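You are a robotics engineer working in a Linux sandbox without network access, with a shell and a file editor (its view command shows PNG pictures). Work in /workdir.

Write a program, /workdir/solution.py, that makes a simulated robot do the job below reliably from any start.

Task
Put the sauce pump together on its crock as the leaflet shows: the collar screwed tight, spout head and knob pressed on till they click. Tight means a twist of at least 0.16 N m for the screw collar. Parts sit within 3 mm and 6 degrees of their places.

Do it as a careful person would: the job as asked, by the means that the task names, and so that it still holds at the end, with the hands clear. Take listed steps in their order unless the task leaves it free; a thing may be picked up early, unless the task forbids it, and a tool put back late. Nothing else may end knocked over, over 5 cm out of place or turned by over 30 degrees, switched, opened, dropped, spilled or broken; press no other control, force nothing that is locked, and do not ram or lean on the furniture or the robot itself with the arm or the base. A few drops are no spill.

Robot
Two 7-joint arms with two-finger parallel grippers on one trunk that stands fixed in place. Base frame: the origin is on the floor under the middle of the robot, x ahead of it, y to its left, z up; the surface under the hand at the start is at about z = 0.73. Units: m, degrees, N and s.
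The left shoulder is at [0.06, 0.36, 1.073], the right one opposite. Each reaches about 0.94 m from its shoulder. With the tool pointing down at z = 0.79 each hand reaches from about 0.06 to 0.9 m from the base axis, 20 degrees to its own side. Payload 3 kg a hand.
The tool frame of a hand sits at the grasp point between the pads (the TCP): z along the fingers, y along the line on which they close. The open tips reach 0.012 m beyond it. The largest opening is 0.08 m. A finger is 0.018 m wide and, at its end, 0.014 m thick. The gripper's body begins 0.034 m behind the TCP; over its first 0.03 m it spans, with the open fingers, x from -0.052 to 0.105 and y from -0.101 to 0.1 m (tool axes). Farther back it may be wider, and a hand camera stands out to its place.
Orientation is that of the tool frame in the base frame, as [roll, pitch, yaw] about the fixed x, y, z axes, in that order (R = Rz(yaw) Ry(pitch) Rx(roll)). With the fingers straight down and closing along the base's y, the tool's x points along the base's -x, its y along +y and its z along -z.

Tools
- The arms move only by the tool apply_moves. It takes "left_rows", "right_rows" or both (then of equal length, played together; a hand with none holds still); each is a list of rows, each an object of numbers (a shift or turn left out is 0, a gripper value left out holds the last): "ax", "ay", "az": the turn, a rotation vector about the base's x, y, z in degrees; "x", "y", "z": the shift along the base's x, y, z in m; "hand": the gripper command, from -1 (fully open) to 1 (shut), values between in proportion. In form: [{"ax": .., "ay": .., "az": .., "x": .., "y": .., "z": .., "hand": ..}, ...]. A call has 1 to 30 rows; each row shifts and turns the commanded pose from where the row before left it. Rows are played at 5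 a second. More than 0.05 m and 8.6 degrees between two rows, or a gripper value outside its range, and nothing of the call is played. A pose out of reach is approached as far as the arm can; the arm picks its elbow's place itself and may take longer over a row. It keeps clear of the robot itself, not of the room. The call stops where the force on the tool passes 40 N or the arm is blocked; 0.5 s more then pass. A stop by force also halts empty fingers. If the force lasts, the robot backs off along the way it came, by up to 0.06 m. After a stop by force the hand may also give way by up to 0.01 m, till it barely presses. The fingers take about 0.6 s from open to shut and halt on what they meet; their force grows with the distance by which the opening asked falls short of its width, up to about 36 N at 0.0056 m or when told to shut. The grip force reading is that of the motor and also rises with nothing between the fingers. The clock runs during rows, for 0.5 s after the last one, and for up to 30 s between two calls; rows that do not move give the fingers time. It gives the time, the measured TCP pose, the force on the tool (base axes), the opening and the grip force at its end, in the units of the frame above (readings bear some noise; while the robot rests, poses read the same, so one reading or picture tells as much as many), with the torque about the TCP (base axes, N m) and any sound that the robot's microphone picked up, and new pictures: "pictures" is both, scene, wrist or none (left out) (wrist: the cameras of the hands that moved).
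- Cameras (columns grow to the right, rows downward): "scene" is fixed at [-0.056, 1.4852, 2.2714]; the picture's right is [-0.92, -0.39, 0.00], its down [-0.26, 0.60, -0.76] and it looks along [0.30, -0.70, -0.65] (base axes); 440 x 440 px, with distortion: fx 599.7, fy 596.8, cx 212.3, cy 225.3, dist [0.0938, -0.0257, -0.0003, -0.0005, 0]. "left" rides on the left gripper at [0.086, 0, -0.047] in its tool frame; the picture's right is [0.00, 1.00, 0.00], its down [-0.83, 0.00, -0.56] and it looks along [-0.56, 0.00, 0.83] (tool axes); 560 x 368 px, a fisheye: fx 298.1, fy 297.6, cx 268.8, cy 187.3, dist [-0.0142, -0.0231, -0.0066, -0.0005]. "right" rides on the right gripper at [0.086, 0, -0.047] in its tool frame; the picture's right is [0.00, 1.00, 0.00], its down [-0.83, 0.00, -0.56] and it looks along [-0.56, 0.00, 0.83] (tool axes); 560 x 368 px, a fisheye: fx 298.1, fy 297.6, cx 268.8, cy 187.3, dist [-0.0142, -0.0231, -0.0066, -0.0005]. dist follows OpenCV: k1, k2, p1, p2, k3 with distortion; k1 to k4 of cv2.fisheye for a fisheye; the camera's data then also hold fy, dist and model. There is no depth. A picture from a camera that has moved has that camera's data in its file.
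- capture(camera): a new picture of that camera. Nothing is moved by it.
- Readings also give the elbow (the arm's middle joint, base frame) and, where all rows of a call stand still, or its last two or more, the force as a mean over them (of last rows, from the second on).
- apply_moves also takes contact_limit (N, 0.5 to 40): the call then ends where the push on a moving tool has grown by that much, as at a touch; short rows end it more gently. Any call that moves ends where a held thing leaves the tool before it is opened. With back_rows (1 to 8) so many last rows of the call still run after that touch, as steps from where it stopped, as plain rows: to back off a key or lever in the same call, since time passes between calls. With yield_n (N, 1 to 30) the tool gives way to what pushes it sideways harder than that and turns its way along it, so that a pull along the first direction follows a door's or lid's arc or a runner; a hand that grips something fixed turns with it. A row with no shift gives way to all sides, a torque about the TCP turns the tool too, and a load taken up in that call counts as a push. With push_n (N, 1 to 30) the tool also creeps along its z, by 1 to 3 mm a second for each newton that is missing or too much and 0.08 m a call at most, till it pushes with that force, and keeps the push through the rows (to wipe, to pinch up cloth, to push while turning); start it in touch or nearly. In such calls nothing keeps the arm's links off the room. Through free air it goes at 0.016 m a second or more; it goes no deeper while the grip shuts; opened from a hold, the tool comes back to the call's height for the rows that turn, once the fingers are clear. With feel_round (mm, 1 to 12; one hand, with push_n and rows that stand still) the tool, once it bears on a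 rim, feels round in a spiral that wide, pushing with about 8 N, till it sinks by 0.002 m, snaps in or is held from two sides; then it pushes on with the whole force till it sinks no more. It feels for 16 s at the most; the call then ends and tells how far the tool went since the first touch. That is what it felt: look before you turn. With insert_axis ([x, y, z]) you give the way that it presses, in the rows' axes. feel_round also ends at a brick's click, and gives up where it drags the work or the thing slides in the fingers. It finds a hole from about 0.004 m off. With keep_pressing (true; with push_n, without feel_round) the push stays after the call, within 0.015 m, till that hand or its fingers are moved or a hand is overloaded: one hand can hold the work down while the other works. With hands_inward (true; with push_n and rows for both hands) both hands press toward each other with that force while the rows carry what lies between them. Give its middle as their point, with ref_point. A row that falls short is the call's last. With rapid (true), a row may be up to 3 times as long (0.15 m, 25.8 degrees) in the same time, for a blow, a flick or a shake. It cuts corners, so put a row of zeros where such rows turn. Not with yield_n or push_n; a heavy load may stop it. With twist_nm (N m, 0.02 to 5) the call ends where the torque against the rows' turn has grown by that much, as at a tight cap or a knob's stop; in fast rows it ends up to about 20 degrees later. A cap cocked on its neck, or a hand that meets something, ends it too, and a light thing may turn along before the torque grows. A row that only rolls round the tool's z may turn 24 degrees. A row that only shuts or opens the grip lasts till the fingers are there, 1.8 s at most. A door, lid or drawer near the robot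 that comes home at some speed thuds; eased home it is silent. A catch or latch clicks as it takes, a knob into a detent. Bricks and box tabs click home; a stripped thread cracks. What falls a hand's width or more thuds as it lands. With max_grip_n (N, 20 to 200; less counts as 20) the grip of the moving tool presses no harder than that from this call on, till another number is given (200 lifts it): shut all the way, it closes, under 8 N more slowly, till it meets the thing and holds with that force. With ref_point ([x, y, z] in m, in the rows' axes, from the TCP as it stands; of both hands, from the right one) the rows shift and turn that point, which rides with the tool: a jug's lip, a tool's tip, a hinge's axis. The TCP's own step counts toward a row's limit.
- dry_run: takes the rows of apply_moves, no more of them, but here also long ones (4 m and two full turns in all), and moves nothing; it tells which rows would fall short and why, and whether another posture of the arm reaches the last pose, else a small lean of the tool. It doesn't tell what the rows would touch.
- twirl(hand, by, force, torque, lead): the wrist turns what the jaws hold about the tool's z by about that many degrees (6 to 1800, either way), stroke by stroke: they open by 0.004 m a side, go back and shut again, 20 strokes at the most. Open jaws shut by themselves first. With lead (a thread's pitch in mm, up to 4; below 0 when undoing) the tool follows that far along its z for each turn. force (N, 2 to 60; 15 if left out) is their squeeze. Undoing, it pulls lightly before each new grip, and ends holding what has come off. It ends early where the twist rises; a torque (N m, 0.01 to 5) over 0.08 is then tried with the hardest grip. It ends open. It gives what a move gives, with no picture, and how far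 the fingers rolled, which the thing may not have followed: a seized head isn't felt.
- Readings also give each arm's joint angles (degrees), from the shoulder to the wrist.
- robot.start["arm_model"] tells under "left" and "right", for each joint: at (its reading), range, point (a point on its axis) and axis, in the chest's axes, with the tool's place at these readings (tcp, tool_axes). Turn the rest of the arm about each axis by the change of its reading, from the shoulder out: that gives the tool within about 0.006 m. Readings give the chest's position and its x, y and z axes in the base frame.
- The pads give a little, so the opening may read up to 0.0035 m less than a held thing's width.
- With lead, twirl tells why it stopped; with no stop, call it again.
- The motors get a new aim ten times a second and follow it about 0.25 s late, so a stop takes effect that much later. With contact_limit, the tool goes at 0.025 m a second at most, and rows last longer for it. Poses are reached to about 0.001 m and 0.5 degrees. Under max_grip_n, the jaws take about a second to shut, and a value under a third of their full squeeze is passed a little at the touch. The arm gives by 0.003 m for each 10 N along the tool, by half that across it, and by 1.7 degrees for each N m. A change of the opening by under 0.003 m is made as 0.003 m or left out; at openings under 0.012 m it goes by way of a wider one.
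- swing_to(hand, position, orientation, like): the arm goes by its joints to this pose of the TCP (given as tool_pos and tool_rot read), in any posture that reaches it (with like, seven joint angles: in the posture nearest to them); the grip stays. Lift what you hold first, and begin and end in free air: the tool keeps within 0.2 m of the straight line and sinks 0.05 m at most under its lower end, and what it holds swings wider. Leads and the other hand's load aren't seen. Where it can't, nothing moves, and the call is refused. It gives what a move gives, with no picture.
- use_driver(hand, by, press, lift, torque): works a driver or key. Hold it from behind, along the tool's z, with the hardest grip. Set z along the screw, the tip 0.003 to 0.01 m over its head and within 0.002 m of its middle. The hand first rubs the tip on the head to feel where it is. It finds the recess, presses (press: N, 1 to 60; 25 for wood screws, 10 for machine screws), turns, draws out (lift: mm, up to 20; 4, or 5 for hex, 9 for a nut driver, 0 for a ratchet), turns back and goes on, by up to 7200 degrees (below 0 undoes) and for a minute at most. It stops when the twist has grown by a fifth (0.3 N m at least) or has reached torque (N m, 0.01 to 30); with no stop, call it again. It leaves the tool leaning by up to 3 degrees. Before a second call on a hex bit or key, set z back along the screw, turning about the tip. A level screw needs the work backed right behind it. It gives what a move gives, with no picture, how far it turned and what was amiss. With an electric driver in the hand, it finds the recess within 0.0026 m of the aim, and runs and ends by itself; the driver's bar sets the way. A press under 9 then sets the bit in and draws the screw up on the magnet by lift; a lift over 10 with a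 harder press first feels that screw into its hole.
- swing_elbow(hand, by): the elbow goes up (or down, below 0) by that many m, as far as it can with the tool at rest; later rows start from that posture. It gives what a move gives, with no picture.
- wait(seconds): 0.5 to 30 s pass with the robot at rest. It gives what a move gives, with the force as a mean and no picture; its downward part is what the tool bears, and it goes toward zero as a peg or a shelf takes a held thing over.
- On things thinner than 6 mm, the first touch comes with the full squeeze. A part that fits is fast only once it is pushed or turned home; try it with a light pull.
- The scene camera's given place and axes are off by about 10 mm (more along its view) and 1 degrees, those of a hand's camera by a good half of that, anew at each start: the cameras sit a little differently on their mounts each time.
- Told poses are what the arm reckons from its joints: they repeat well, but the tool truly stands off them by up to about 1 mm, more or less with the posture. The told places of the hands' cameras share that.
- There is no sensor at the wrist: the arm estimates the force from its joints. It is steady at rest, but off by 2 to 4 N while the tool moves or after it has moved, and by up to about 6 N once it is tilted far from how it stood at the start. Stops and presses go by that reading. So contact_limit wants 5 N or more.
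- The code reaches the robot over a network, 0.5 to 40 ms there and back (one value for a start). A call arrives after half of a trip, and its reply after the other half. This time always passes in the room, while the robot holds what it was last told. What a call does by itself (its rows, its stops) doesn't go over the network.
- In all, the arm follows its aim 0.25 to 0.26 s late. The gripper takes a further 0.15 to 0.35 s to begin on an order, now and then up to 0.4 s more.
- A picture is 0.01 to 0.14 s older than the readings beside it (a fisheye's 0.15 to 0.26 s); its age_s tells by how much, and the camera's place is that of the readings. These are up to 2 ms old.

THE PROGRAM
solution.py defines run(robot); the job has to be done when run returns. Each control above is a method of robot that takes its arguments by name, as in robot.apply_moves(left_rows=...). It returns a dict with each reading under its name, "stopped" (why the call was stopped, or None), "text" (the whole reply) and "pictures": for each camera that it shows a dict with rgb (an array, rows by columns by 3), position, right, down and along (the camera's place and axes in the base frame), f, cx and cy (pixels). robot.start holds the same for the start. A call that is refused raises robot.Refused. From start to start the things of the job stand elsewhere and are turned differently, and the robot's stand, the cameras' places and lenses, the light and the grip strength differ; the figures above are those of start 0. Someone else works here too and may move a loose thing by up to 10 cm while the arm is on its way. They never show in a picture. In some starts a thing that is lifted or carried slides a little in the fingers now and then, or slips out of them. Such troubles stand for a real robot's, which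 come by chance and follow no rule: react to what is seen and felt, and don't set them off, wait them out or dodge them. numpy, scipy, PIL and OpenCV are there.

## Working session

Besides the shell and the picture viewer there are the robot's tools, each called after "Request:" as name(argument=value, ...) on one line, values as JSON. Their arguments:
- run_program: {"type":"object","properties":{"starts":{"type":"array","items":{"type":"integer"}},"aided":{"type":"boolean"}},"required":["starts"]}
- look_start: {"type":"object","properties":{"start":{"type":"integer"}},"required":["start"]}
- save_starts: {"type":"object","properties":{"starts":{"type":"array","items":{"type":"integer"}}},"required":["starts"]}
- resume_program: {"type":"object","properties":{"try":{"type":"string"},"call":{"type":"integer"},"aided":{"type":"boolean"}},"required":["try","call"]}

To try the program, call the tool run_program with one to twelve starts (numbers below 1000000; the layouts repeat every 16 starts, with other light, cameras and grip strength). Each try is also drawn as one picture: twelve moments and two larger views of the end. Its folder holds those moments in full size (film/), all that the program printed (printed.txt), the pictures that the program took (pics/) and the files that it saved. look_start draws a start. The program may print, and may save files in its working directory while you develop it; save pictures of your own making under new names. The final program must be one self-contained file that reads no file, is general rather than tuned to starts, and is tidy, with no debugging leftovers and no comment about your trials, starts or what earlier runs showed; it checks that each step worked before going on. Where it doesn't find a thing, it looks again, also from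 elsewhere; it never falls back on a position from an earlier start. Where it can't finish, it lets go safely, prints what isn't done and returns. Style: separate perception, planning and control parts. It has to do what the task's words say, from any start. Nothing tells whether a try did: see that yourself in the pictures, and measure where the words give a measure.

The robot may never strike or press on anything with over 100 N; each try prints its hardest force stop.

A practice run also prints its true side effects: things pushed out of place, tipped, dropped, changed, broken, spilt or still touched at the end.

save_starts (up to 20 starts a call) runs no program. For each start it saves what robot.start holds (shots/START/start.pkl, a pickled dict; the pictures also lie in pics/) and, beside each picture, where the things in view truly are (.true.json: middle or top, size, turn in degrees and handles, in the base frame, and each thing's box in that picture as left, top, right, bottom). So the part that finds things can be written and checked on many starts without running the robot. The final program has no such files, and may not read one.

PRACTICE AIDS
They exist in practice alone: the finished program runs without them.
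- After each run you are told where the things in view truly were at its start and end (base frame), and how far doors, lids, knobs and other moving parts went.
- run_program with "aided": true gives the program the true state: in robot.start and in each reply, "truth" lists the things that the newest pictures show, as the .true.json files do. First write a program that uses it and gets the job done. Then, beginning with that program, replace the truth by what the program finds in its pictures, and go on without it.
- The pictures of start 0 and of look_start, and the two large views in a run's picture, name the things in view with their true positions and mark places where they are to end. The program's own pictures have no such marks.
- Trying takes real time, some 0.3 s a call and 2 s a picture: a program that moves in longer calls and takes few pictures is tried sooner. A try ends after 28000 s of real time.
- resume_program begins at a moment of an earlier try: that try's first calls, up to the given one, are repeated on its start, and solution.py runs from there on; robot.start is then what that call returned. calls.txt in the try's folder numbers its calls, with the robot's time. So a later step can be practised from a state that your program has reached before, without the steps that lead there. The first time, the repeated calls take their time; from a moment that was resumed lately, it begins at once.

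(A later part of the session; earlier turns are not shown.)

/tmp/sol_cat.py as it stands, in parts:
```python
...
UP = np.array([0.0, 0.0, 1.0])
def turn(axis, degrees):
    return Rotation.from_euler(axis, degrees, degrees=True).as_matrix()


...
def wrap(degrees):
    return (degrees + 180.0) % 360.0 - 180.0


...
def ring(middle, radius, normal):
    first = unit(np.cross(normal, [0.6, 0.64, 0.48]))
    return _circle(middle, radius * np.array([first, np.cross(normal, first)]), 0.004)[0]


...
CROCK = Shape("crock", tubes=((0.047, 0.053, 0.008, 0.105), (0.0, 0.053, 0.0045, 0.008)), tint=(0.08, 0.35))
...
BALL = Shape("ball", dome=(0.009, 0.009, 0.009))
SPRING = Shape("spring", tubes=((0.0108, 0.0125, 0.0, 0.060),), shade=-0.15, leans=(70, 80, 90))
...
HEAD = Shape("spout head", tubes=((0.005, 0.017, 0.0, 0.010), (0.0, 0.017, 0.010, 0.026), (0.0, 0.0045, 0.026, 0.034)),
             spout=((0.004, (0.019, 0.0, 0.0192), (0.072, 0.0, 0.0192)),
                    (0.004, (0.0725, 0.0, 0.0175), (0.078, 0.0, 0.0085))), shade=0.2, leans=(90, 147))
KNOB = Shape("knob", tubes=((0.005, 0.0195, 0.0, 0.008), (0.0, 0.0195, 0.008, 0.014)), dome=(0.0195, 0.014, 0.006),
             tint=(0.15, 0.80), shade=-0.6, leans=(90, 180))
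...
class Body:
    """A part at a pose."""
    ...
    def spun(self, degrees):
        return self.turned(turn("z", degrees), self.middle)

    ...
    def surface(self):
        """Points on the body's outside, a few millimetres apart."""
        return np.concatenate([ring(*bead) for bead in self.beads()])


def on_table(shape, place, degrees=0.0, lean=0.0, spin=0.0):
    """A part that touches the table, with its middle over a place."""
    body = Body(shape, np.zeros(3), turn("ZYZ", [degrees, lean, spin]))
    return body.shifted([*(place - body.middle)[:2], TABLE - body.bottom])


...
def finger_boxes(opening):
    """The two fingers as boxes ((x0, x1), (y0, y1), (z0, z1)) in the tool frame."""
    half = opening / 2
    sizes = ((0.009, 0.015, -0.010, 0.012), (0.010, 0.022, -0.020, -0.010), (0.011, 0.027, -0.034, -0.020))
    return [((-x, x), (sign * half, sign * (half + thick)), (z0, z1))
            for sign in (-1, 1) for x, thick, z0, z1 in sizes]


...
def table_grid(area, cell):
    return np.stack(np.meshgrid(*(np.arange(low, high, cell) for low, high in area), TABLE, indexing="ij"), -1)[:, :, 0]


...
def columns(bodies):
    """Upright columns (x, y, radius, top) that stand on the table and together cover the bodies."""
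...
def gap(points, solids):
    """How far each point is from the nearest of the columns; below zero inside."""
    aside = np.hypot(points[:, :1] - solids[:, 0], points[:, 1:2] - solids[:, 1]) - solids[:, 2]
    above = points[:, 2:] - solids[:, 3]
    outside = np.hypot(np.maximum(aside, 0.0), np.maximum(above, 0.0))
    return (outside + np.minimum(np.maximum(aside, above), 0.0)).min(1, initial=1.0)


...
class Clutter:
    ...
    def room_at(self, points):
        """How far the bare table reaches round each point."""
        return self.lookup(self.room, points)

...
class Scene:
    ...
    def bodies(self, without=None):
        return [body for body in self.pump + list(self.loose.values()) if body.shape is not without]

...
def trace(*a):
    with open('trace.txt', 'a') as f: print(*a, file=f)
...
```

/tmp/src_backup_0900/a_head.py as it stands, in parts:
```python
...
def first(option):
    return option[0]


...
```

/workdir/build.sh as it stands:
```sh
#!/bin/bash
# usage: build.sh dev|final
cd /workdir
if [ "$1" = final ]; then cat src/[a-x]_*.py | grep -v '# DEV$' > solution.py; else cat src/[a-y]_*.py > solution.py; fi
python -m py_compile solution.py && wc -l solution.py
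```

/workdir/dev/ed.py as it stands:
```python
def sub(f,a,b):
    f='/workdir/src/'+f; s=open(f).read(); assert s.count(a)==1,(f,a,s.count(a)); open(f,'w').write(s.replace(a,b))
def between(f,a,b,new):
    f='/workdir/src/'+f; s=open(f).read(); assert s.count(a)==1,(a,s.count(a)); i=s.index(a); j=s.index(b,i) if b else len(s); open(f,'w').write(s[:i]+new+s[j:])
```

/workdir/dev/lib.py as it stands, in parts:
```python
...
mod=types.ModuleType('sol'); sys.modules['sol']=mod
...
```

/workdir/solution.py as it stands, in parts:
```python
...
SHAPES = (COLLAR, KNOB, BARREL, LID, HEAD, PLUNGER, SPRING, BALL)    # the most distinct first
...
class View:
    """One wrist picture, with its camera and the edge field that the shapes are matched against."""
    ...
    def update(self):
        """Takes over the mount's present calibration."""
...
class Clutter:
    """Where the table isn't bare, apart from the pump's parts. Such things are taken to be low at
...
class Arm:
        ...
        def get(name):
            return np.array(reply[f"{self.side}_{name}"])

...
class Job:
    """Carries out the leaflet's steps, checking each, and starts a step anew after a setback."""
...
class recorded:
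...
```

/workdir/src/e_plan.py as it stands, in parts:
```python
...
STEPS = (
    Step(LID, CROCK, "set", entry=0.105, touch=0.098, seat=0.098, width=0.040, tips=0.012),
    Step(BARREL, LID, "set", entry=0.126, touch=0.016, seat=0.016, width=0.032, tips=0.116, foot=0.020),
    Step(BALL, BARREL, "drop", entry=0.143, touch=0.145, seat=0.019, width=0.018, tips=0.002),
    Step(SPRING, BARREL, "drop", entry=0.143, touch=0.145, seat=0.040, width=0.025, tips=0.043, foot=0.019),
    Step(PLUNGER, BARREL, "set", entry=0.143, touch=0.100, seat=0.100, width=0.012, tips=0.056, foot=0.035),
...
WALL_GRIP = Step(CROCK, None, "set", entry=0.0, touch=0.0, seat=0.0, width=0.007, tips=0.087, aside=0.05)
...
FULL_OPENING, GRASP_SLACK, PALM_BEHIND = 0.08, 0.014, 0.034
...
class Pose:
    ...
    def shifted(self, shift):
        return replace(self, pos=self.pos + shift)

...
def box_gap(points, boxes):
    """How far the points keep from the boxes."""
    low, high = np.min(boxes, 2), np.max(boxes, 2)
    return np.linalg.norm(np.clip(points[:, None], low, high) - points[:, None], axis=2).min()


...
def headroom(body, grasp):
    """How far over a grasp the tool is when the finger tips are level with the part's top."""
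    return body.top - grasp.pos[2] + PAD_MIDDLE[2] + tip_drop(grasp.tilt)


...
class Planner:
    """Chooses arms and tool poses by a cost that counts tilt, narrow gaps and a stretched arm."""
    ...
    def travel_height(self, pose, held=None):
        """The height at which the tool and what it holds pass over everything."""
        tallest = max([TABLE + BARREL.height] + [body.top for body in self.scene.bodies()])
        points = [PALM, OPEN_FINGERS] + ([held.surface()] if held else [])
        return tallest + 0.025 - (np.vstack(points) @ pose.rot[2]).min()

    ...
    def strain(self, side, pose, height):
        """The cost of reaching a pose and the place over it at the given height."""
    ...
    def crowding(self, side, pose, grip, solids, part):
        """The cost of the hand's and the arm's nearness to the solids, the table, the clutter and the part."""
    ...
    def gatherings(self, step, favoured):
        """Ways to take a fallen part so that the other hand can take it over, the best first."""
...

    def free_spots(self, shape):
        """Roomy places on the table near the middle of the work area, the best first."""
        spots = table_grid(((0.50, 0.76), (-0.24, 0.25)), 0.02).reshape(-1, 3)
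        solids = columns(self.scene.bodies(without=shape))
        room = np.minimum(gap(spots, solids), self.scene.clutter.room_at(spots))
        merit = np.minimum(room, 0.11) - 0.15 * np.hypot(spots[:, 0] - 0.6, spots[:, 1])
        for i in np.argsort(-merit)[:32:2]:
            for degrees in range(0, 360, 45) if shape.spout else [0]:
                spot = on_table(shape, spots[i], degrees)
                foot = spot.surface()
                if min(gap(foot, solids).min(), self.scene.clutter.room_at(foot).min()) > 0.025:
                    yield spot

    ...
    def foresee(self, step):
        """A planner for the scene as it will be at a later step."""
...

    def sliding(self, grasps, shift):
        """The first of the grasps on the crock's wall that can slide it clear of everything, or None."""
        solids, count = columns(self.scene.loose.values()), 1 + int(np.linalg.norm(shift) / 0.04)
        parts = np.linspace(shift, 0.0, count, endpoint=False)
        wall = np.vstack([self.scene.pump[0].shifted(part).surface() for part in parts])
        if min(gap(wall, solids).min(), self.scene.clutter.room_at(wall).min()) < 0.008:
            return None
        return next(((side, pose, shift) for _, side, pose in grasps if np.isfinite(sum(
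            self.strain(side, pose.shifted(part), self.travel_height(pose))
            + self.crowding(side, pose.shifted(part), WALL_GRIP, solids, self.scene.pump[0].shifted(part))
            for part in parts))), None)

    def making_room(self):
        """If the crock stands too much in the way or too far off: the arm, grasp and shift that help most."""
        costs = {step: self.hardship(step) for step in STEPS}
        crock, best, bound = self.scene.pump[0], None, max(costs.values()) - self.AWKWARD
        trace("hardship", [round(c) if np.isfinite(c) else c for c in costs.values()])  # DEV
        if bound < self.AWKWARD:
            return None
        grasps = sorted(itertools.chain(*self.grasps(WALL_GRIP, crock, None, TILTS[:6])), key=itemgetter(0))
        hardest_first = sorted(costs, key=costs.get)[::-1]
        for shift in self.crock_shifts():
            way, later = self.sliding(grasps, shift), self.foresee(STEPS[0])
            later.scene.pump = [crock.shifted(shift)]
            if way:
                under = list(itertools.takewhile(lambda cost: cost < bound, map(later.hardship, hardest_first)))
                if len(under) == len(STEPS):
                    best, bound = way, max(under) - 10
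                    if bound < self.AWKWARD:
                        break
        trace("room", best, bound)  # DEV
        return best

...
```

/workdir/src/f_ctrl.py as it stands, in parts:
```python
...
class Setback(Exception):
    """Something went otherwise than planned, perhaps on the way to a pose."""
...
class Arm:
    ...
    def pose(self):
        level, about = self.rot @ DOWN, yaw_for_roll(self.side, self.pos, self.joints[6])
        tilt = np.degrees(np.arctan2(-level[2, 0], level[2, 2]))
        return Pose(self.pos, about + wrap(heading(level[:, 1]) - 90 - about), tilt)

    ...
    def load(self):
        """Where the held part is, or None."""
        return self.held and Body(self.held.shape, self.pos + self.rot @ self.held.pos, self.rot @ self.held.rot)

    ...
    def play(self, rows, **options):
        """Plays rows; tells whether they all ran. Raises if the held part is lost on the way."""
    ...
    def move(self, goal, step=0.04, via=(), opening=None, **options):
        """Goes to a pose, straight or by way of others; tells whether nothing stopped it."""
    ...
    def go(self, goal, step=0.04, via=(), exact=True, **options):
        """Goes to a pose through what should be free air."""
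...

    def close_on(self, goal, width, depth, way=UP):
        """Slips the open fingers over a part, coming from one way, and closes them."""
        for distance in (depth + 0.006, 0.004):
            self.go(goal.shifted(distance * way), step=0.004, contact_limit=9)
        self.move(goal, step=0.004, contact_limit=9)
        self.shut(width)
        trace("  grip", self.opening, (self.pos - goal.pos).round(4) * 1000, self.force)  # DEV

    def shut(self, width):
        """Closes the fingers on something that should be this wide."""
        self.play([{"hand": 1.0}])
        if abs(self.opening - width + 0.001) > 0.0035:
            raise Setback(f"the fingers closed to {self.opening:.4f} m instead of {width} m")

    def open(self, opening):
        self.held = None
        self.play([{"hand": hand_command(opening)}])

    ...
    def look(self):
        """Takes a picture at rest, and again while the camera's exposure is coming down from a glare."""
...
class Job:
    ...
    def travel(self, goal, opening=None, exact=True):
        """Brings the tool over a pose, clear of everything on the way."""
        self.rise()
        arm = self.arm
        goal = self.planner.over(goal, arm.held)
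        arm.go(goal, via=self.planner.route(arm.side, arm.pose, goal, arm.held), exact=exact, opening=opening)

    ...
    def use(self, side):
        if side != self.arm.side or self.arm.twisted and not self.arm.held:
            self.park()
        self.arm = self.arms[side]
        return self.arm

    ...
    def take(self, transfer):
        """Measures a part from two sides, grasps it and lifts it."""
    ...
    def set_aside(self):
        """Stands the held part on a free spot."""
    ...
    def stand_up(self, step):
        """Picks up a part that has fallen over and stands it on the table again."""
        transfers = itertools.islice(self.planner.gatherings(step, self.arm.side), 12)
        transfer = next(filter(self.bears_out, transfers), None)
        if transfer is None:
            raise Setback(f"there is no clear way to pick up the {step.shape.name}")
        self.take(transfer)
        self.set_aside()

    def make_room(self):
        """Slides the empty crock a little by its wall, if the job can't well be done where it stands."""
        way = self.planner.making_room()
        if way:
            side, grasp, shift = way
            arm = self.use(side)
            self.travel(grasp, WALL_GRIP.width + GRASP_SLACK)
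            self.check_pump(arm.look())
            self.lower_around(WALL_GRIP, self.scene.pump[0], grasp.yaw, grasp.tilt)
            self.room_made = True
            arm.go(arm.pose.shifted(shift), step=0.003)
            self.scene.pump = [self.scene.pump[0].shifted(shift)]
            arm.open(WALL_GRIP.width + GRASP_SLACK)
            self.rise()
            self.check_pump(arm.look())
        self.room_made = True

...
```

View /workdir/view/a.png

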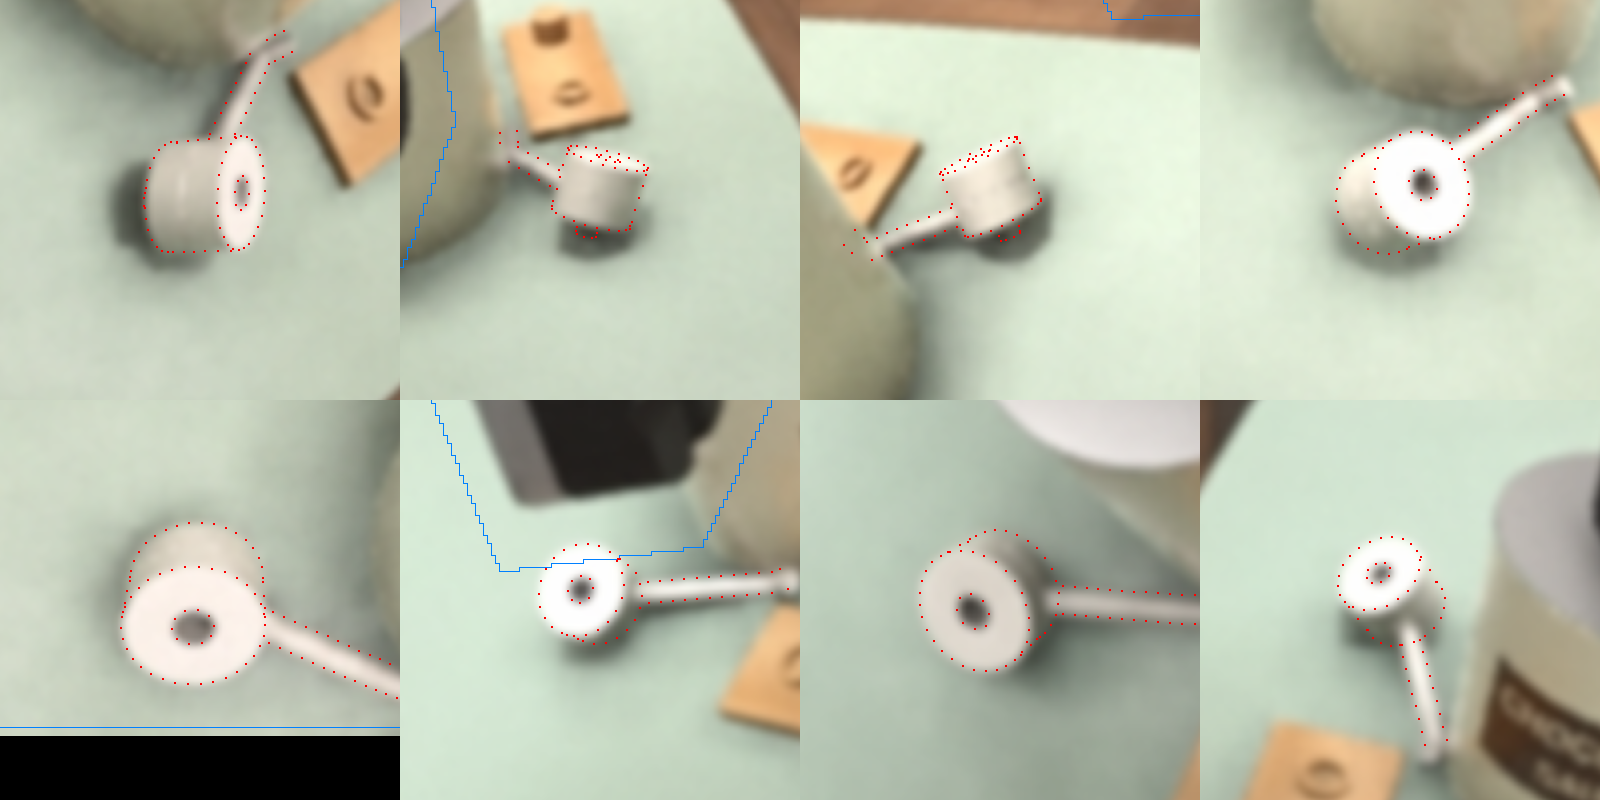

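```bash
cd /workdir/dev; python - <<'EOF'
from ed import *
between('e_plan.py','    def sliding(self, grasps, shift):','    def making_room(self):','''    def sliding(self, grip, body, grasps, shift):
        """The first of the grasps that can slide a body over the table clear of everything, with the shift; or None."""
        solids = columns(self.scene.bodies(without=body.shape))
        stages = np.linspace(shift, 0.0, 1 + int(np.linalg.norm(shift) / 0.04), endpoint=False)
        track = np.vstack([body.shifted(stage).surface() for stage in stages])
        if min(gap(track, solids).min(), self.scene.clutter.room_at(track).min()) < 0.008:
            return None
        return next(((side, pose, shift) for _, side, pose in grasps if all(np.isfinite(
            self.strain(side, pose.shifted(stage), self.travel_height(pose))
            + self.crowding(side, pose.shifted(stage), grip, solids, body.shifted(stage))) for stage in stages)), None)

    def dragging(self, step, favoured):
        """A rough grasp on a fallen part, askew if need be, and a shift to a roomier place; or None."""
        body, solids = self.scene.loose[step.shape], columns(self.scene.bodies(without=step.shape))
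        grip = replace(step, width=FULL_OPENING - GRASP_SLACK, foot=step.shape.height / 2 + 0.005)
        skews = [skew for skew in range(-45, 46, 15) if gap(body.spun(skew).surface(), solids).min() > 0 or not skew]
        grasps = [(cost + abs(skew), side, pose) for skew in (skews if body.lies else [0])
                  for found in self.grasps(grip, body.spun(skew), favoured) for cost, side, pose in found
                  if box_gap((body.surface() - pose.pos) @ pose.rot, finger_boxes(FULL_OPENING)) > 0.003]
        grasps = sorted(grasps, key=itemgetter(0))[:20]
        shifts = (self.roomy_places(step.shape) - body.middle) * [1, 1, 0]
        ways = (self.sliding(grip, body, grasps, shift) for shift in shifts if 0.04 < np.linalg.norm(shift) < 0.2)
        return next(filter(None, ways), None)

''')
sub('e_plan.py','way, later = self.sliding(grasps, shift), self.foresee(STEPS[0])','way, later = self.sliding(WALL_GRIP, crock, grasps, shift), self.foresee(STEPS[0])')
sub('e_plan.py','''    def free_spots(self, shape):
        """Roomy places on the table near the middle of the work area, the best first."""
        spots = table_grid(((0.50, 0.76), (-0.24, 0.25)), 0.02).reshape(-1, 3)
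        solids = columns(self.scene.bodies(without=shape))
        room = np.minimum(gap(spots, solids), self.scene.clutter.room_at(spots))
        merit = np.minimum(room, 0.11) - 0.15 * np.hypot(spots[:, 0] - 0.6, spots[:, 1])
        for i in np.argsort(-merit)[:32:2]:
            for degrees in range(0, 360, 45) if shape.spout else [0]:
                spot = on_table(shape, spots[i], degrees)
''','''    def roomy_places(self, shape):
        """Places on the table for a part, the roomiest and nearest to the middle of the work area first."""
        places = table_grid(((0.50, 0.76), (-0.24, 0.25)), 0.02).reshape(-1, 3)
        room = np.minimum(gap(places, columns(self.scene.bodies(without=shape))), self.scene.clutter.room_at(places))
        return places[np.argsort(0.15 * np.hypot(places[:, 0] - 0.6, places[:, 1]) - np.minimum(room, 0.11))]

    def free_spots(self, shape):
        """Ways to stand a part on the table well clear of everything, the best first."""
        solids = columns(self.scene.bodies(without=shape))
        for place in self.roomy_places(shape)[:32:2]:
            for degrees in range(0, 360, 45) if shape.spout else [0]:
                spot = on_table(shape, place, degrees)
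''')
sub('f_ctrl.py','''    def close_on(self, goal, width, depth, way=UP):
        """Slips the open fingers over a part, coming from one way, and closes them."""
        for distance in (depth + 0.006, 0.004):
            self.go(goal.shifted(distance * way), step=0.004, contact_limit=9)
        self.move(goal, step=0.004, contact_limit=9)
        self.shut(width)
''','''    def slip_over(self, goal, depth, way=UP):
        """Slips the open fingers over a part, coming from one way."""
        for distance in (depth + 0.006, 0.004):
            self.go(goal.shifted(distance * way), step=0.004, contact_limit=9)
        self.move(goal, step=0.004, contact_limit=9)

    def close_on(self, goal, width, depth, way=UP):
        self.slip_over(goal, depth, way)
        self.shut(width)
''')
sub('f_ctrl.py','''        if transfer is None:
            raise Setback(f"there is no clear way to pick up the {step.shape.name}")
        self.take(transfer)
        self.set_aside()
''','''        if transfer is None:
            self.drag_clear(step)
            raise Setback(f"the {step.shape.name} lay too tight to be picked up")
        self.take(transfer)
        self.set_aside()

    def drag_clear(self, step):
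        """Draws a fallen part over the table, just as the fingers catch it, to where there is more room."""
        way = self.planner.dragging(step, self.arm.side)
        trace("DRAG", way)  # DEV
        if way is None:
            raise Setback(f"there is no clear way to pick up the {step.shape.name}")
        side, grasp, shift = way
        arm, self.handled = self.use(side), step.shape
        self.travel(grasp, FULL_OPENING)
        arm.slip_over(grasp, headroom(self.scene.loose[step.shape], grasp))
        arm.play([{"hand": 1.0}])
        trace("  caught", arm.opening, arm.force); arm.look()  # DEV
        arm.go(arm.pose.shifted(shift), step=0.004, via=[arm.pose.shifted(0.003 * UP)], contact_limit=12)
        arm.open(arm.opening + GRASP_SLACK)
''')
EOF
cat > t84.py <<'EOF'
from t76 import *
S=load('/tmp/scenes/4000c.pkl'); c=S.pump[0].pos
S.pump=[Body(CROCK,c)]+[Body(s.shape,c+s.seat*UP) for s in STEPS[:6] if s.way!='drop']; S.loose={k:b for k,b in S.loose.items() if k in (HEAD,KNOB)}
P=Planner(S); t=time.time(); print(next(P.gatherings(STEPS[6],'left'),None),time.time()-t)
t=time.time(); w=P.dragging(STEPS[6],'left'); print(w,time.time()-t)
S.loose[HEAD]=S.loose[HEAD].shifted(w[2])
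for k in range(0,360,30):
    S.loose[HEAD]=S.loose[HEAD].spun(30); g=next(P.gatherings(STEPS[6],'left'),None); print(k,g and round(g.cost),end='; ')
EOF
python t84.py; sed -n 370,385p ../runs/055_start4000/calls.txt; grep -n "SLIP" -B3 -A12 ../runs/055_start4000/trace.txt | cut -c1-160; ls; nproc
```

```text
None 0.5096147060394287
('left', Pose(pos=array([ 0.60172877, -0.01223638,  0.75548002]), yaw=np.float64(7.001725519489476), tilt=-16), array([-0.02544909,  0.03177947, -0.        ])) 1.5090584754943848
0 None; 30 6; 60 1; 90 2; 120 8; 150 None; 180 64; 210 1; 240 1; 270 2; 300 2; 330 70; 370 691.9 s apply_moves
371 692.6 s apply_moves
372 693.5 s apply_moves
373 694.8 s apply_moves
374 695.5 s apply_moves
375 699.6 s apply_moves
376 702.0 s swing_to
377 705.7 s apply_moves
378 706.6 s apply_moves
379 709.4 s apply_moves
380 710.4 s apply_moves
381 712.1 s dry_run
382 712.2 s dry_run
383 714.0 s apply_moves
384 714.9 s apply_moves
385 718.2 s apply_moves
171-     both spout  err [-0.2  0.4 -0. ] spin 0.1 #347
172-  grip 0.0335 [-0.5 -0.2  0.1] [-0.1 -0.7  1.2]
173-   >> call 354 t=731.3 stopped in row 5 (right hand): the held thing left the tool; the commanded pose is now the measured one
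174:SLIP [0.58315289 0.06396982 0.92702234] 0.0 0.0335
175-SETBACK the spout head slipped out of the fingers 
176-   >> call 355 t=None taken
177-   >> call 356 t=None taken
178-   TRUTH crock [0.794, -0.096, 0.782] -> [0.69, -0.068, 0.782] tilt 0 yaw -5.0
179-   TRUTH lid [0.763, 0.221, 0.744] -> [0.691, -0.067, 0.842] tilt 0 yaw 12.0
180-   TRUTH barrel [0.66, 0.057, 0.794] -> [0.691, -0.067, 0.809] tilt 0 yaw -100.0
181-   TRUTH ball [0.863, -0.16, 0.739] -> [0.691, -0.067, 0.758] tilt 4 yaw 169.0
182-   TRUTH spring [0.53, -0.123, 0.76] -> [0.69, -0.067, 0.8] tilt 0 yaw 36.0
183-   TRUTH plunger [0.582, -0.048, 0.774] -> [0.691, -0.067, 0.874] tilt 0 yaw 166.0
184-   TRUTH collar [0.625, 0.194, 0.747] -> [0.691, -0.067, 0.86] tilt 0 yaw -146.0
185-   TRUTH spout head [0.555, 0.079, 0.747] -> [0.618, -0.04, 0.741] tilt 146 yaw -163.0
186-STRAIGHTEN right [ 20.2 -46.9 -35.8 151.4 -26.4  71.6   2.8]
base.py
brief.sh
cal.py
cam.py
chk.py
crock.py
crock2.py
dims.py
e1.py
e10.py
e11.py
e12.py
e13.py
e2.py
e3.py
e4.py
e5.py
e6.py
e7.py
e8.py
e9.py
ed.py
fallen.py
final_v1.py
final_v2.py
final_v3.py
handov.py
joints.py
judge.py
lay.py
lib.py
live.py
margins.py
meas.py
mont.py
movers.py
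offs.py
q.py
rec.sh
sheet.py
strokes.py
sv.py
synth.py
t1.py
t10.py
t11.py
t12.py
t13.py
t14.py
t15.py
t16.py
t17.py
t18.py
t19.py
t2.py
t20.py
t21.py
t22.py
t23.py
t24.py
t25.py
t26.py
t27.py
t28.py
t29.py
t3.py
t30.py
t31.py
t32.py
t33.py
t34.py
t35.py
t36.py
t37.py
t38.py
t39.py
t4.py
t40.py
t41.py
t42.py
t43.py
t44.py
t45.py
t46.py
t47.py
t48.py
t49.py
t5.py
t50.py
t51.py
t52.py
t53.py
t54.py
t55.py
t56.py
t57.py
t58.py
t59.py
t6.py
t60.py
t61.py
t62.py
t63.py
t64.py
t65.py
t66.py
t67.py
t68.py
t7.py
t70.py
t71.py
t72.py
t73.py
t74.py
t75.py
t76.py
t77.py
t78.py
t79.py
t8.py
t80.py
t81.py
t82.py
t83.py
t84.py
t9.py
table.py
unused.py
z_drops.py
z_lifts.py
z_topple.py
2
```

```bash
cd /workdir/dev; python - <<'EOF'
from ed import *
between('e_plan.py','    def roomy_places(self, shape):','                foot = spot.surface()','''    def free_spots(self, shape):
        """Roomy places on the table near the middle of the work area, the best first."""
        spots = table_grid(((0.50, 0.76), (-0.24, 0.25)), 0.02).reshape(-1, 3)
        solids = columns(self.scene.bodies(without=shape))
        room = np.minimum(gap(spots, solids), self.scene.clutter.room_at(spots))
        merit = np.minimum(room, 0.11) - 0.15 * np.hypot(spots[:, 0] - 0.6, spots[:, 1])
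        for i in np.argsort(-merit)[:32:2]:
            for degrees in range(0, 360, 45) if shape.spout else [0]:
                spot = on_table(shape, spots[i], degrees)
''')
sub('e_plan.py','''        shifts = (self.roomy_places(step.shape) - body.middle) * [1, 1, 0]
        ways = (self.sliding(grip, body, grasps, shift) for shift in shifts if 0.04 < np.linalg.norm(shift) < 0.2)
        return next(filter(None, ways), None)
''','''        shifts = np.vstack([ring(np.zeros(3), length, UP)[::3] for length in (0.05, 0.08, 0.11, 0.14)])
        ends = body.middle + shifts
        merit = np.minimum(gap(ends, solids), 0.125) + np.minimum(self.scene.clutter.room_at(ends), 0.06)
        merit -= 0.2 * np.hypot(ends[:, 0] - 0.6, ends[:, 1])
        return next(filter(None, (self.sliding(grip, body, grasps, shifts[i]) for i in np.argsort(-merit))), None)
''')
EOF
grep -n -A6 "^def ring" ../src/*.py; python t84.py; cat z_topple.py | head -60; cat synth.py
```

```text
../src/b_shapes.py:88:def ring(middle, radius, normal):
../src/b_shapes.py-89-    first = unit(np.cross(normal, [0.6, 0.64, 0.48]))
../src/b_shapes.py-90-    return _circle(middle, radius * np.array([first, np.cross(normal, first)]), 0.004)[0]
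../src/b_shapes.py-91-
../src/b_shapes.py-92-
../src/b_shapes.py-93-def _flanks(start, end, radius, eye, step):
../src/b_shapes.py-94-    """The two straight silhouette lines of a cylinder."""
None 0.5212500095367432
('left', Pose(pos=array([ 0.60172877, -0.01223638,  0.75548002]), yaw=np.float64(7.001725519489476), tilt=-16), array([-0.03859853,  0.07007248,  0.        ])) 1.2213499546051025
0 2; 30 1; 60 1; 90 2; 120 2; 150 3; 180 2; 210 1; 240 1; 270 2; 300 2; 330 3; 

_take, _done = Job.take, set()
VICTIMS = (BARREL, SPRING, PLUNGER, COLLAR, HEAD, KNOB)
def _topple(self, transfer):
    _take(self, transfer)
    arm, shape = self.arm, transfer.grip.shape
    if shape in _done or shape not in VICTIMS: return
    _done.add(shape)
    rng = np.random.default_rng(int(abs(self.scene.pump[0].pos[0]) * 1e7) + len(_done))
    spots = list(itertools.islice(self.planner.free_spots(shape), 0, 48 if shape.spout else 6, 8 if shape.spout else 1))
    solids = columns(self.scene.bodies())
    for _ in range(300):
        spot = spots[rng.integers(len(spots))]
        tilt = upright_tilt(arm.held) + (rng.uniform(28, 40) if shape.height > 0.05 else rng.uniform(50, 62))
        pose = Pose(spot.pos, yaw_for_roll(arm.side, spot.pos, rng.uniform(-170, 80)), min(tilt, 54.9))
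        low = pose.carrying(arm.held)
        pose = pose.shifted((spot.pos - low.middle) * [1, 1, 0] + (TABLE - low.bottom + (0.004 if shape.height > 0.05 else rng.uniform(0.04, 0.11))) * UP)
        if self.planner.strain(arm.side, pose, pose.pos[2] + 0.2) + self.planner.crowding(arm.side, pose, transfer.grip, solids, Body(BALL, spot.pos * 0)) < 30: break
    else:
        return
    self.travel(pose); arm.go(pose, step=0.015)
    arm.open(0.08); arm.rest(3); arm.back_off(0.04)
    trace("TOPPLED", shape.name)
    raise Setback("toppled on purpose")
Job.take = _topple
from t44 import *
mod.trace=lambda *a:None
RANGE={CROCK:((.53,.75),(-.12,.08)),LID:((.51,.78),(.11,.22)),COLLAR:((.49,.8),(-.17,.2)),KNOB:((.49,.8),(-.08,.22)),BARREL:((.49,.81),(-.28,.11)),HEAD:((.5,.79),(-.24,.04)),PLUNGER:((.5,.84),(-.31,.03)),SPRING:((.48,.81),(-.3,.17)),BALL:((.49,.82),(-.3,.13))}
_C={}
def layout(seed):
    rng=np.random.default_rng(seed); f,_,bd=L[seed%len(L)]
    if f not in _C:
        V,M,T,B,d=stock(f); _C[f]=Clutter(V,list(B.values()))
    C=_C[f]; off=bd-[.55,-.187]
    while True:
        out=[]
        for sh,R in RANGE.items():
            for k in range(100):
                b=on_table(sh,np.r_[[rng.uniform(*r) for r in R]+off,0],rng.uniform(-180,180)); pts=b.surface()
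                if C.lookup(C.room,pts).min()>0.022 and all(gap(pts,columns([o])).min()>(.039 if o.shape is CROCK else .029) for o in out): out.append(b); break
            else: break
        else: break
    S=Scene(); S.pump=out[:1]; S.loose={b.shape:b for b in out[1:]}; S.clutter=C; S.label=out[0].heading; return S
def simulate(S,early=(PLUNGER,)):
    P=Planner(S); side='left'; out=''; ok=True; relayed=set()
    def reach(st):
        nonlocal out
        for k in range(3):
            t=P.transfer(st,side,relay=st not in relayed)
            if t is None or not t.spot: return t
            out+=f' [{st.shape.name[:4]} U{t.cost:.0f}{"pin" if t.grip is PIN_GRIP else ""}]'; S.loose[st.shape]=t.spot; relayed.add(st)
    for i,st in enumerate(STEPS):
        if st.shape in early:
            for l in STEPS[i+1:]: reach(l)
        t=reach(st)
        if t is None: ok=False; out+=f' NONE {st.shape.name} {S.loose[st.shape].pos[:2].round(2)} crock {S.pump[0].pos[:2].round(2)}'
        else: side=t.side; out+=f' {t.cost:.0f}'
        del S.loose[st.shape]
        if st.way!='drop': S.pump.append(Body(st.shape,S.pump[0].pos+st.seat*UP,turn('z',S.label)))
        if st.way=='screw' and P.screwing() is None: ok=False; out+=' NOSCREW'
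    return ok,out
if __name__=='__main__':
    for seed in range(int(sys.argv[1]),int(sys.argv[2]),2):
        t0=time.time(); ok,out=simulate(layout(seed)); print(seed,'ok' if ok else 'FAIL',out,f'{time.time()-t0:.0f}s',flush=True)
```

```bash
cd /workdir/dev; cat > t85.py <<'EOF'
from t76 import *
mod.trace=lambda *a:None
rng=np.random.default_rng(int(sys.argv[1])); t0=time.time(); N=dict(ok=0,drag=0,none=0,still=0)
while time.time()-t0<75:
    S=load('/tmp/scenes/4000a.pkl'); S.pump=[S.pump[0].shifted(np.array([-0.036,0,0]))]; c=S.pump[0].pos
    st=STEPS[rng.choice([1,1,3,4,5,5,6,6,7])]; P=Planner(S).foresee(st); P.drift=0; S=P.scene
    S.pump=[b for b in S.pump if b.shape not in (BALL,SPRING)]
    sh=st.shape; lean=rng.choice([l for l in sh.leans if l>=76 and l<170 or l==180 or sh is KNOB]); a=rng.uniform(0,360); r=rng.uniform(0.07,0.17)
    b=on_table(sh,c+r*turn('z',a)[:,0],rng.uniform(0,360),lean,rng.choice([-78,78]) if sh.spout else 0)
    if gap(b.surface(),columns(S.bodies(without=sh))).min()<0.001 or S.clutter.room_at(b.surface()).min()<0.004: continue
    S.loose[sh]=b
    if next(P.gatherings(st,'left'),None): N['ok']+=1; continue
    t=time.time(); w=P.dragging(st,'left'); t=time.time()-t
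    if w is None: N['none']+=1; print('none',sh.name,lean,round(r,3),round(a),round(b.heading),f'{t:.0f}s'); continue
    skew=wrap(2*(w[1].yaw-b.heading))/2; S.loose[sh]=b.spun(skew).shifted(w[2]); g=next(P.gatherings(st,'left'),None)
    N['drag' if g else 'still']+=1; print('drag',sh.name,lean,round(r,3),round(a),'skew',round(skew),'tilt',w[1].tilt,w[2].round(2),g and round(g.cost),f'{t:.0f}s')
print(N)
EOF
python t85.py 1 > /tmp/o1.txt & python t85.py 2 > /tmp/o2.txt; wait; cat /tmp/o1.txt /tmp/o2.txt; grep -n "731\.\|73[0-9]\.[0-9] s" ../runs/055_start4000/calls.txt
```

```text
none collar 180 0.084 342 162 4s
drag spring 80 0.153 152 skew -30 tilt -13 [0.08 0.02 0.  ] None 2s
none collar 180 0.145 10 14 2s
drag spout head 90 0.154 94 skew -30 tilt -10 [-0.11 -0.02  0.  ] 15 2s
drag collar 90 0.156 308 skew 0 tilt -5 [-0.13 -0.05  0.  ] 17 1s
drag knob 90 0.153 331 skew -45 tilt 40 [ 0.   -0.05  0.  ] None 1s
drag spout head 90 0.147 88 skew 15 tilt 0 [-0.11  0.01  0.  ] 20 2s
drag spring 90 0.112 94 skew 15 tilt -10 [-0.    0.05  0.  ] 3 2s
drag collar 90 0.133 312 skew 15 tilt -10 [ 0.04 -0.02  0.  ] 39 1s
none collar 90 0.09 40 102 1s
drag spout head 147 0.146 285 skew 30 tilt -5 [-0.04 -0.03  0.  ] 28 1s
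none plunger 86 0.073 274 161 2s
none plunger 106 0.078 90 -13 3s
drag plunger 96 0.123 279 skew 15 tilt -5 [-0.06 -0.05  0.  ] 48 1s
none collar 90 0.085 343 -176 2s
drag barrel 88 0.124 69 skew -45 tilt -10 [-0.05  0.01  0.  ] 28 2s
drag barrel 108 0.15 343 skew -45 tilt 20 [-0.    0.11  0.  ] 44 0s
none spout head 147 0.13 34 94 2s
none collar 90 0.08 104 -93 2s
drag spring 80 0.145 347 skew 15 tilt 15 [ 0.   -0.08  0.  ] 75 0s
drag barrel 88 0.163 30 skew -30 tilt 25 [-0.    0.05  0.  ] 26 1s
drag plunger 106 0.117 41 skew 45 tilt -16 [-0.1   0.05  0.  ] None 1s
drag plunger 96 0.105 341 skew 30 tilt -10 [ 0.04 -0.1   0.  ] 34 1s
none collar 90 0.135 341 -149 1s
none spout head 147 0.107 1 21 2s
none collar 90 0.083 269 -70 1s
drag spout head 90 0.133 64 skew 15 tilt -10 [-0.13  0.04  0.  ] 19 1s
drag knob 90 0.122 178 skew 0 tilt -5 [0.02 0.14 0.  ] 3 3s
{'ok': 17, 'drag': 14, 'none': 11, 'still': 3}
drag spout head 90 0.151 107 skew 30 tilt -5 [-0.08 -0.02  0.  ] 18 2s
drag spout head 90 0.105 67 skew 45 tilt -16 [-0.13  0.06  0.  ] 17 1s
none collar 180 0.08 39 -107 4s
none collar 90 0.168 21 161 1s
none spring 80 0.109 18 132 1s
none spring 80 0.091 21 -157 2s
none knob 180 0.088 23 -16 6s
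none collar 90 0.131 351 -12 1s
drag spout head 90 0.126 318 skew 45 tilt -13 [-0.11 -0.09  0.  ] 36 1s
none barrel 88 0.081 104 1 3s
none knob 90 0.082 295 -12 2s
none knob 90 0.117 31 -148 2s
none spring 80 0.153 24 -13 1s
none barrel 108 0.087 344 55 2s
drag spout head 147 0.13 88 skew -45 tilt 0 [-0.11  0.01  0.  ] 2 1s
drag spring 80 0.106 61 skew 15 tilt -16 [-0.07  0.04  0.  ] None 1s
drag barrel 78 0.132 16 skew 15 tilt 10 [-0.03  0.04  0.  ] 37 1s
none collar 90 0.099 21 116 1s
{'ok': 19, 'drag': 5, 'none': 12, 'still': 1}
394:394 731.3 s apply_moves
395:395 731.4 s capture
396:396 731.4 s capture
397:397 732.5 s apply_moves
398:398 733.6 s apply_moves
399:399 734.3 s apply_moves
400:400 738.3 s apply_moves
```

```bash
cd /workdir; cat > dev/z_resume.py <<'EOF'


def _load(f):
    B, room, edge, label = pickle.load(open(f, 'rb')); by = {s.name: s for s in SHAPES + (CROCK,)}
    C = Clutter.__new__(Clutter); C.room, C.edge = room, edge
    return [Body(by[n], p, r) for n, p, r in B], C, label
def run(robot):
    early = robot.start['time_s'] < 200
    robot = recorded(robot); job = Job(robot); S = job.scene
    D = []
    with open('/workdir/runs/055_start4000/views.pkl', 'rb') as f:
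        while len(D) < 24: D.append(pickle.load(f))
    for d in D: job.arms[d['arm']].mount.__dict__.update(d['mount'])
    S.first_views = [View(d['pic'], job.arms[d['arm']].mount, d['pos'], d['rot'], d['width']) for d in D[12:]]
    S.home, job.room_made = np.array([0.723, -0.071, 0.73]), True
    if early:
        B, S.clutter, S.label = _load('/workdir/dev/4000b.pkl')
        S.pump, S.loose, job.todo = B[:1], {b.shape: b for b in B[1:]}, list(STEPS[:1])
    else:
        B, S.clutter, S.label = _load('/workdir/dev/4000c.pkl')
        S.pump, S.loose, job.todo = B[:-2], {b.shape: b for b in B[-2:]}, list(STEPS[-2:])
        job.placed, job.handled = set(STEPS[:-2]), HEAD
        job.read_label_, job.read_label = job.read_label, lambda: S.loose.get(HEAD) and S.loose[HEAD].fallen or job.read_label_()
    job.TRIES = 3
    left = job.run()
    print("Not done: " + ", ".join(step.shape.name for step in left) if left else "The pump is put together.")
EOF
cp /tmp/scenes/4000b.pkl /tmp/scenes/4000c.pkl dev/; ./build.sh dev; cat dev/z_resume.py >> solution.py; python -m py_compile solution.py
```

```text
2215 solution.py
```

Request:
resume_program(try="054_start4000", call=40, aided=true)

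```text
start 4000: the program ran to its end; ended at 174 s after 44 calls; force stops 0; side effects: none; picture: runs/056_start4000/film.png
truly, at the start (base frame, m): sauce crock middle [0.723, -0.07, 0.782], turned -4.0 degrees; crock lid middle [0.763, 0.221, 0.744], turned 38.0 degrees; pump barrel middle [0.66, 0.057, 0.794], turned -87.0 degrees; valve ball middle [0.863, -0.16, 0.739], turned 121.0 degrees; pump spring middle [0.53, -0.123, 0.76], turned 54.0 degrees; pump plunger middle [0.582, -0.048, 0.774], turned 165.0 degrees; screw collar middle [0.625, 0.194, 0.747], turned -126.0 degrees; spout head middle [0.555, 0.079, 0.747], turned -118.0 degrees; push knob middle [0.764, 0.104, 0.74], turned -103.0 degrees; large tier middle [0.61, -0.347, 0.743], turned -90.0 degrees; small parts board middle [0.6, -0.138, 0.742], turned -90.0 degrees; crank grip middle [0.65, 0.375, 0.752], turned -90.0 degrees; tier spacer middle [0.59, -0.478, 0.738], turned -90.0 degrees; fountain basin middle [0.78, -0.333, 0.745], turned -90.0 degrees; churn crank middle [0.6, 0.485, 0.753], turned -90.0 degrees; crank nut middle [0.72, 0.375, 0.741], turned -90.0 degrees
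truly, at the end (base frame, m): sauce crock middle [0.794, -0.096, 0.782], turned -5.0 degrees; crock lid middle [0.795, -0.097, 0.842], turned -104.0 degrees; pump barrel middle [0.66, 0.057, 0.794], turned -87.0 degrees; valve ball middle [0.863, -0.16, 0.739], turned 121.0 degrees; pump spring middle [0.53, -0.123, 0.76], turned 54.0 degrees; pump plunger middle [0.582, -0.048, 0.774], turned 165.0 degrees; screw collar middle [0.625, 0.194, 0.747], turned -126.0 degrees; spout head middle [0.555, 0.079, 0.747], turned -118.0 degrees; push knob middle [0.764, 0.104, 0.74], turned -103.0 degrees; tier spacer middle [0.59, -0.478, 0.738], turned -90.0 degrees; churn crank middle [0.6, 0.485, 0.753], turned -90.0 degrees; tier spacer middle [0.59, -0.558, 0.738], turned -90.0 degrees; large tier middle [0.61, -0.347, 0.743], turned -90.0 degrees; crank grip middle [0.65, 0.375, 0.752], turned -90.0 degrees
The pump is put together.
```

```bash
cat /workdir/runs/056*/trace.txt | cut -c1-170
```

```text
   >> call 2 t=None every row is in reach
   >> call 3 t=None every row is in reach
TAKE lid left -75 25 38 None
   rest 0.85 lid err [ 1.2 -0.3 -0. ]  #5
   rest 0.72 lid err [ 1.2 -0.9 -0. ]  #8
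     both lid err [ 1.1 -0.7 -0. ]  #8
  grip 0.0394 [-0.5  0.1  0.6] [-1.1 -0.1  0.5]
     held 0.54 d [ 1.  -0.6  1.2] swing -0.4 nominal lid err [-1.1  0.4  1.6]  #17
   pump 0.83 crock err [-0.4 -1.1 -0.2]  #19
     held 0.56 d [ 0.9 -0.6  1.4] swing -0.2 nominal lid err [-1.1 -0.2  1.9]  #23
   pump 0.85 crock err [-0.5 -1.  -0.2]  #27
  aim [ 0.6 -0.2 12.5]
  short 1.1 [-1.3 -1.1  0.1] True
     at lid err [-1.9  0.1  1.1]  #32
     seated 0.57 dz -0.4 lid err [-1.5  0.3  0. ]  #40
```

Request:
resume_program(try="055_start4000", call=399, aided=true)

```text
start 4000: the program ran to its end; ended at 978 s after 130 calls; force stops 0; side effects: none; picture: runs/057_start4000/film.png
truly, at the start (base frame, m): sauce crock middle [0.723, -0.07, 0.782], turned -4.0 degrees; crock lid middle [0.763, 0.221, 0.744], turned 38.0 degrees; pump barrel middle [0.66, 0.057, 0.794], turned -87.0 degrees; valve ball middle [0.863, -0.16, 0.739], turned 121.0 degrees; pump spring middle [0.53, -0.123, 0.76], turned 54.0 degrees; pump plunger middle [0.582, -0.048, 0.774], turned 165.0 degrees; screw collar middle [0.625, 0.194, 0.747], turned -126.0 degrees; spout head middle [0.555, 0.079, 0.747], turned -118.0 degrees; push knob middle [0.764, 0.104, 0.74], turned -103.0 degrees; large tier middle [0.61, -0.347, 0.743], turned -90.0 degrees; small parts board middle [0.6, -0.138, 0.742], turned -90.0 degrees; crank grip middle [0.65, 0.375, 0.752], turned -90.0 degrees; tier spacer middle [0.59, -0.478, 0.738], turned -90.0 degrees; fountain basin middle [0.78, -0.333, 0.745], turned -90.0 degrees; churn crank middle [0.6, 0.485, 0.753], turned -90.0 degrees; crank nut middle [0.72, 0.375, 0.741], turned -90.0 degrees
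truly, at the end (base frame, m): sauce crock middle [0.691, -0.068, 0.782], turned -8.0 degrees; crock lid middle [0.691, -0.067, 0.842], turned 8.0 degrees; pump plunger middle [0.691, -0.067, 0.874], turned 149.0 degrees; screw collar middle [0.691, -0.067, 0.86], turned -146.0 degrees; spout head middle [0.686, -0.099, 0.923], turned -9.0 degrees; push knob middle [0.691, -0.067, 0.942], turned -119.0 degrees; tier spacer middle [0.59, -0.478, 0.738], turned -90.0 degrees; churn crank middle [0.6, 0.485, 0.753], turned -90.0 degrees; tier spacer middle [0.59, -0.558, 0.738], turned -90.0 degrees; large tier middle [0.61, -0.347, 0.743], turned -90.0 degrees; crank grip middle [0.65, 0.375, 0.752], turned -90.0 degrees
Setback: the right arm was stopped: stopped in row 8 (right hand): the force on the tool changed by as much as was asked; the commanded pose now lies on the row's line, as far along as the tool got
The pump is put together.
```

```bash
cat /workdir/runs/057*/trace.txt | cut -c1-190 | grep -v "survey \(crock\|lid\|barrel\|plunge\|collar\)" | head -120
```

```text
DRAG ('right', Pose(pos=array([ 0.60172877, -0.01223638,  0.75548002]), yaw=np.float64(7.001725519489469), tilt=-16), array([-0.03859853,  0.07007248,  0.        ]))
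   >> call 1 t=740.6 heard: thud
SETBACK the right arm was stopped: stopped in row 8 (right hand): the force on the tool changed by as much as was asked; the commanded pose now lies on the row's line, as far along as the to
   >> call 5 t=None taken
   >> call 6 t=None taken
   TRUTH ball [0.691, -0.067, 0.758] -> [0.691, -0.067, 0.758] tilt 123 yaw -141.0
   TRUTH spout head [0.555, 0.08, 0.995] -> [0.551, 0.054, 0.747] tilt 0 yaw -100.0
cands knob [0.82, 0.34, 0.11]
cands spout head [0.67, 0.29, 0.28]
news []
dropped spout head [(0.67, [0.582, 0.049, 0.747], 2, 170), (0.57, [0.582, 0.049, 0.747], 2, 164), (0.54, [0.582, 0.049, 0.747], 1, 158)]
   survey knob err [ 0.5 -1.  -0.1]  #35
   survey spout  err [0.7 0.1 0.3] spin 0.0 #35
   pump 0.76 collar err [-0.9  1.5  0. ]  #37
  label -98.5 0.73 -98.0
   pump 0.72 collar err [0.7 1.2 0. ]  #39
  label -99.0 1.38 -98.0
   >> call 40 t=None every row is in reach
   >> call 41 t=None every row is in reach
TAKE spout head right -33 0 2 None
   rest 0.69 spout  err [0.5 0.9 0.3] spin 0.1 #43
   rest 0.74 spout  err [ 1.   0.3 -0.3] spin 0.4 #46
     both spout  err [ 0.7  0.5 -0. ] spin 0.4 #46
  grip 0.0335 [-0.5 -0.1  0.2] [-0.4  0.1  1.9]
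     held 0.65 d [-1.  -0.  -0.2] swing 0.4 nominal spout  err [ 0.4 -0.6  0.4] spin -0.0 #55
   pump 0.77 collar err [-0.   0.7  0. ]  #55
     held 0.63 d [-0.4 -0.3  0.1] swing 0.4 nominal spout  err [0.1 0.1 1.2] spin -0.0 #57
   pump 0.77 collar err [-0.2  0.4  0. ]  #57
  aim [-0.2 -0.3 12.3]
  short 1.1 [ 0.7 -0.1  1. ] True
     at spout  err [0.4 0.  0.1] spin -0.0 #60
   >> call 73 t=889.6 heard: snap
  snap ['heard: snap'] 0.013 0.0059 0.0101 [ 0.7 -0.1  1. ] [-0.6 -0.3 11.5]
     seated 0.74 dz -0.6 spout  err [ 0.5  0.6 -0. ] spin -0.2 #79
   pump 0.73 spout  err [-0.2  0.7 -0. ] spin 0.0 #81
  label -98.5 0.67 -98.0
   pump 0.71 spout  err [ 1.   0.7 -0. ] spin -0.4 #83
  label -99.0 1.26 -98.0
     twist 0.1 spout  err [ 1.   0.7 -0. ] spin -0.1 #85
   >> call 87 t=None every row is in reach
   >> call 88 t=None every row is in reach
TAKE knob left -51 -5 9 None
   rest 0.82 knob err [ 0.8 -0.9 -0.1]  #90
   rest 0.83 knob err [ 1.  -1.3 -0. ]  #93
     both knob err [ 0.9 -1.1  0.2]  #93
  grip 0.0389 [ 0.2  0.4 -0.2] [ 0.1 -0.1  0.7]
     held 0.67 d [ 0.  -0.1 -0. ] swing -0.2 nominal knob err [-0.4 -1.6  0.3]  #102
   pump 0.71 spout  err [ 1.  -1.3 -0. ] spin -0.2 #102
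     held 0.68 d [-0.1 -0.2 -0.1] swing -0.2 nominal knob err [ 0.4 -1.3 -0.4]  #104
   pump 0.72 spout  err [ 1.1 -1.4 -0. ] spin -0.2 #104
  aim [-0.2  0.4 13.4]
  short 0.1 [-0.1 -0.4  5.4] False
     at knob err [ 0.6 -1.8  0.1]  #107
   >> call 115 t=949.0 heard: snap
  snap ['heard: snap'] 0.008 0.0014 0.0051 [-0.1 -0.4  5.4] [-1.6  0.5 14.2]
     seated 0.80 dz 0.0 knob err [ 0.3 -0.9 -0. ]  #121
   pump 0.74 knob err [-0.5  1.1 -0. ]  #124
  label -98.5 0.58 -98.0
   pump 0.74 knob err [-0.1  0.9 -0. ]  #126
  label -98.5 1.11 -98.0
     twist 0.4 spout  err [-0.3  0.3 -0. ] spin 0.1 #128
```

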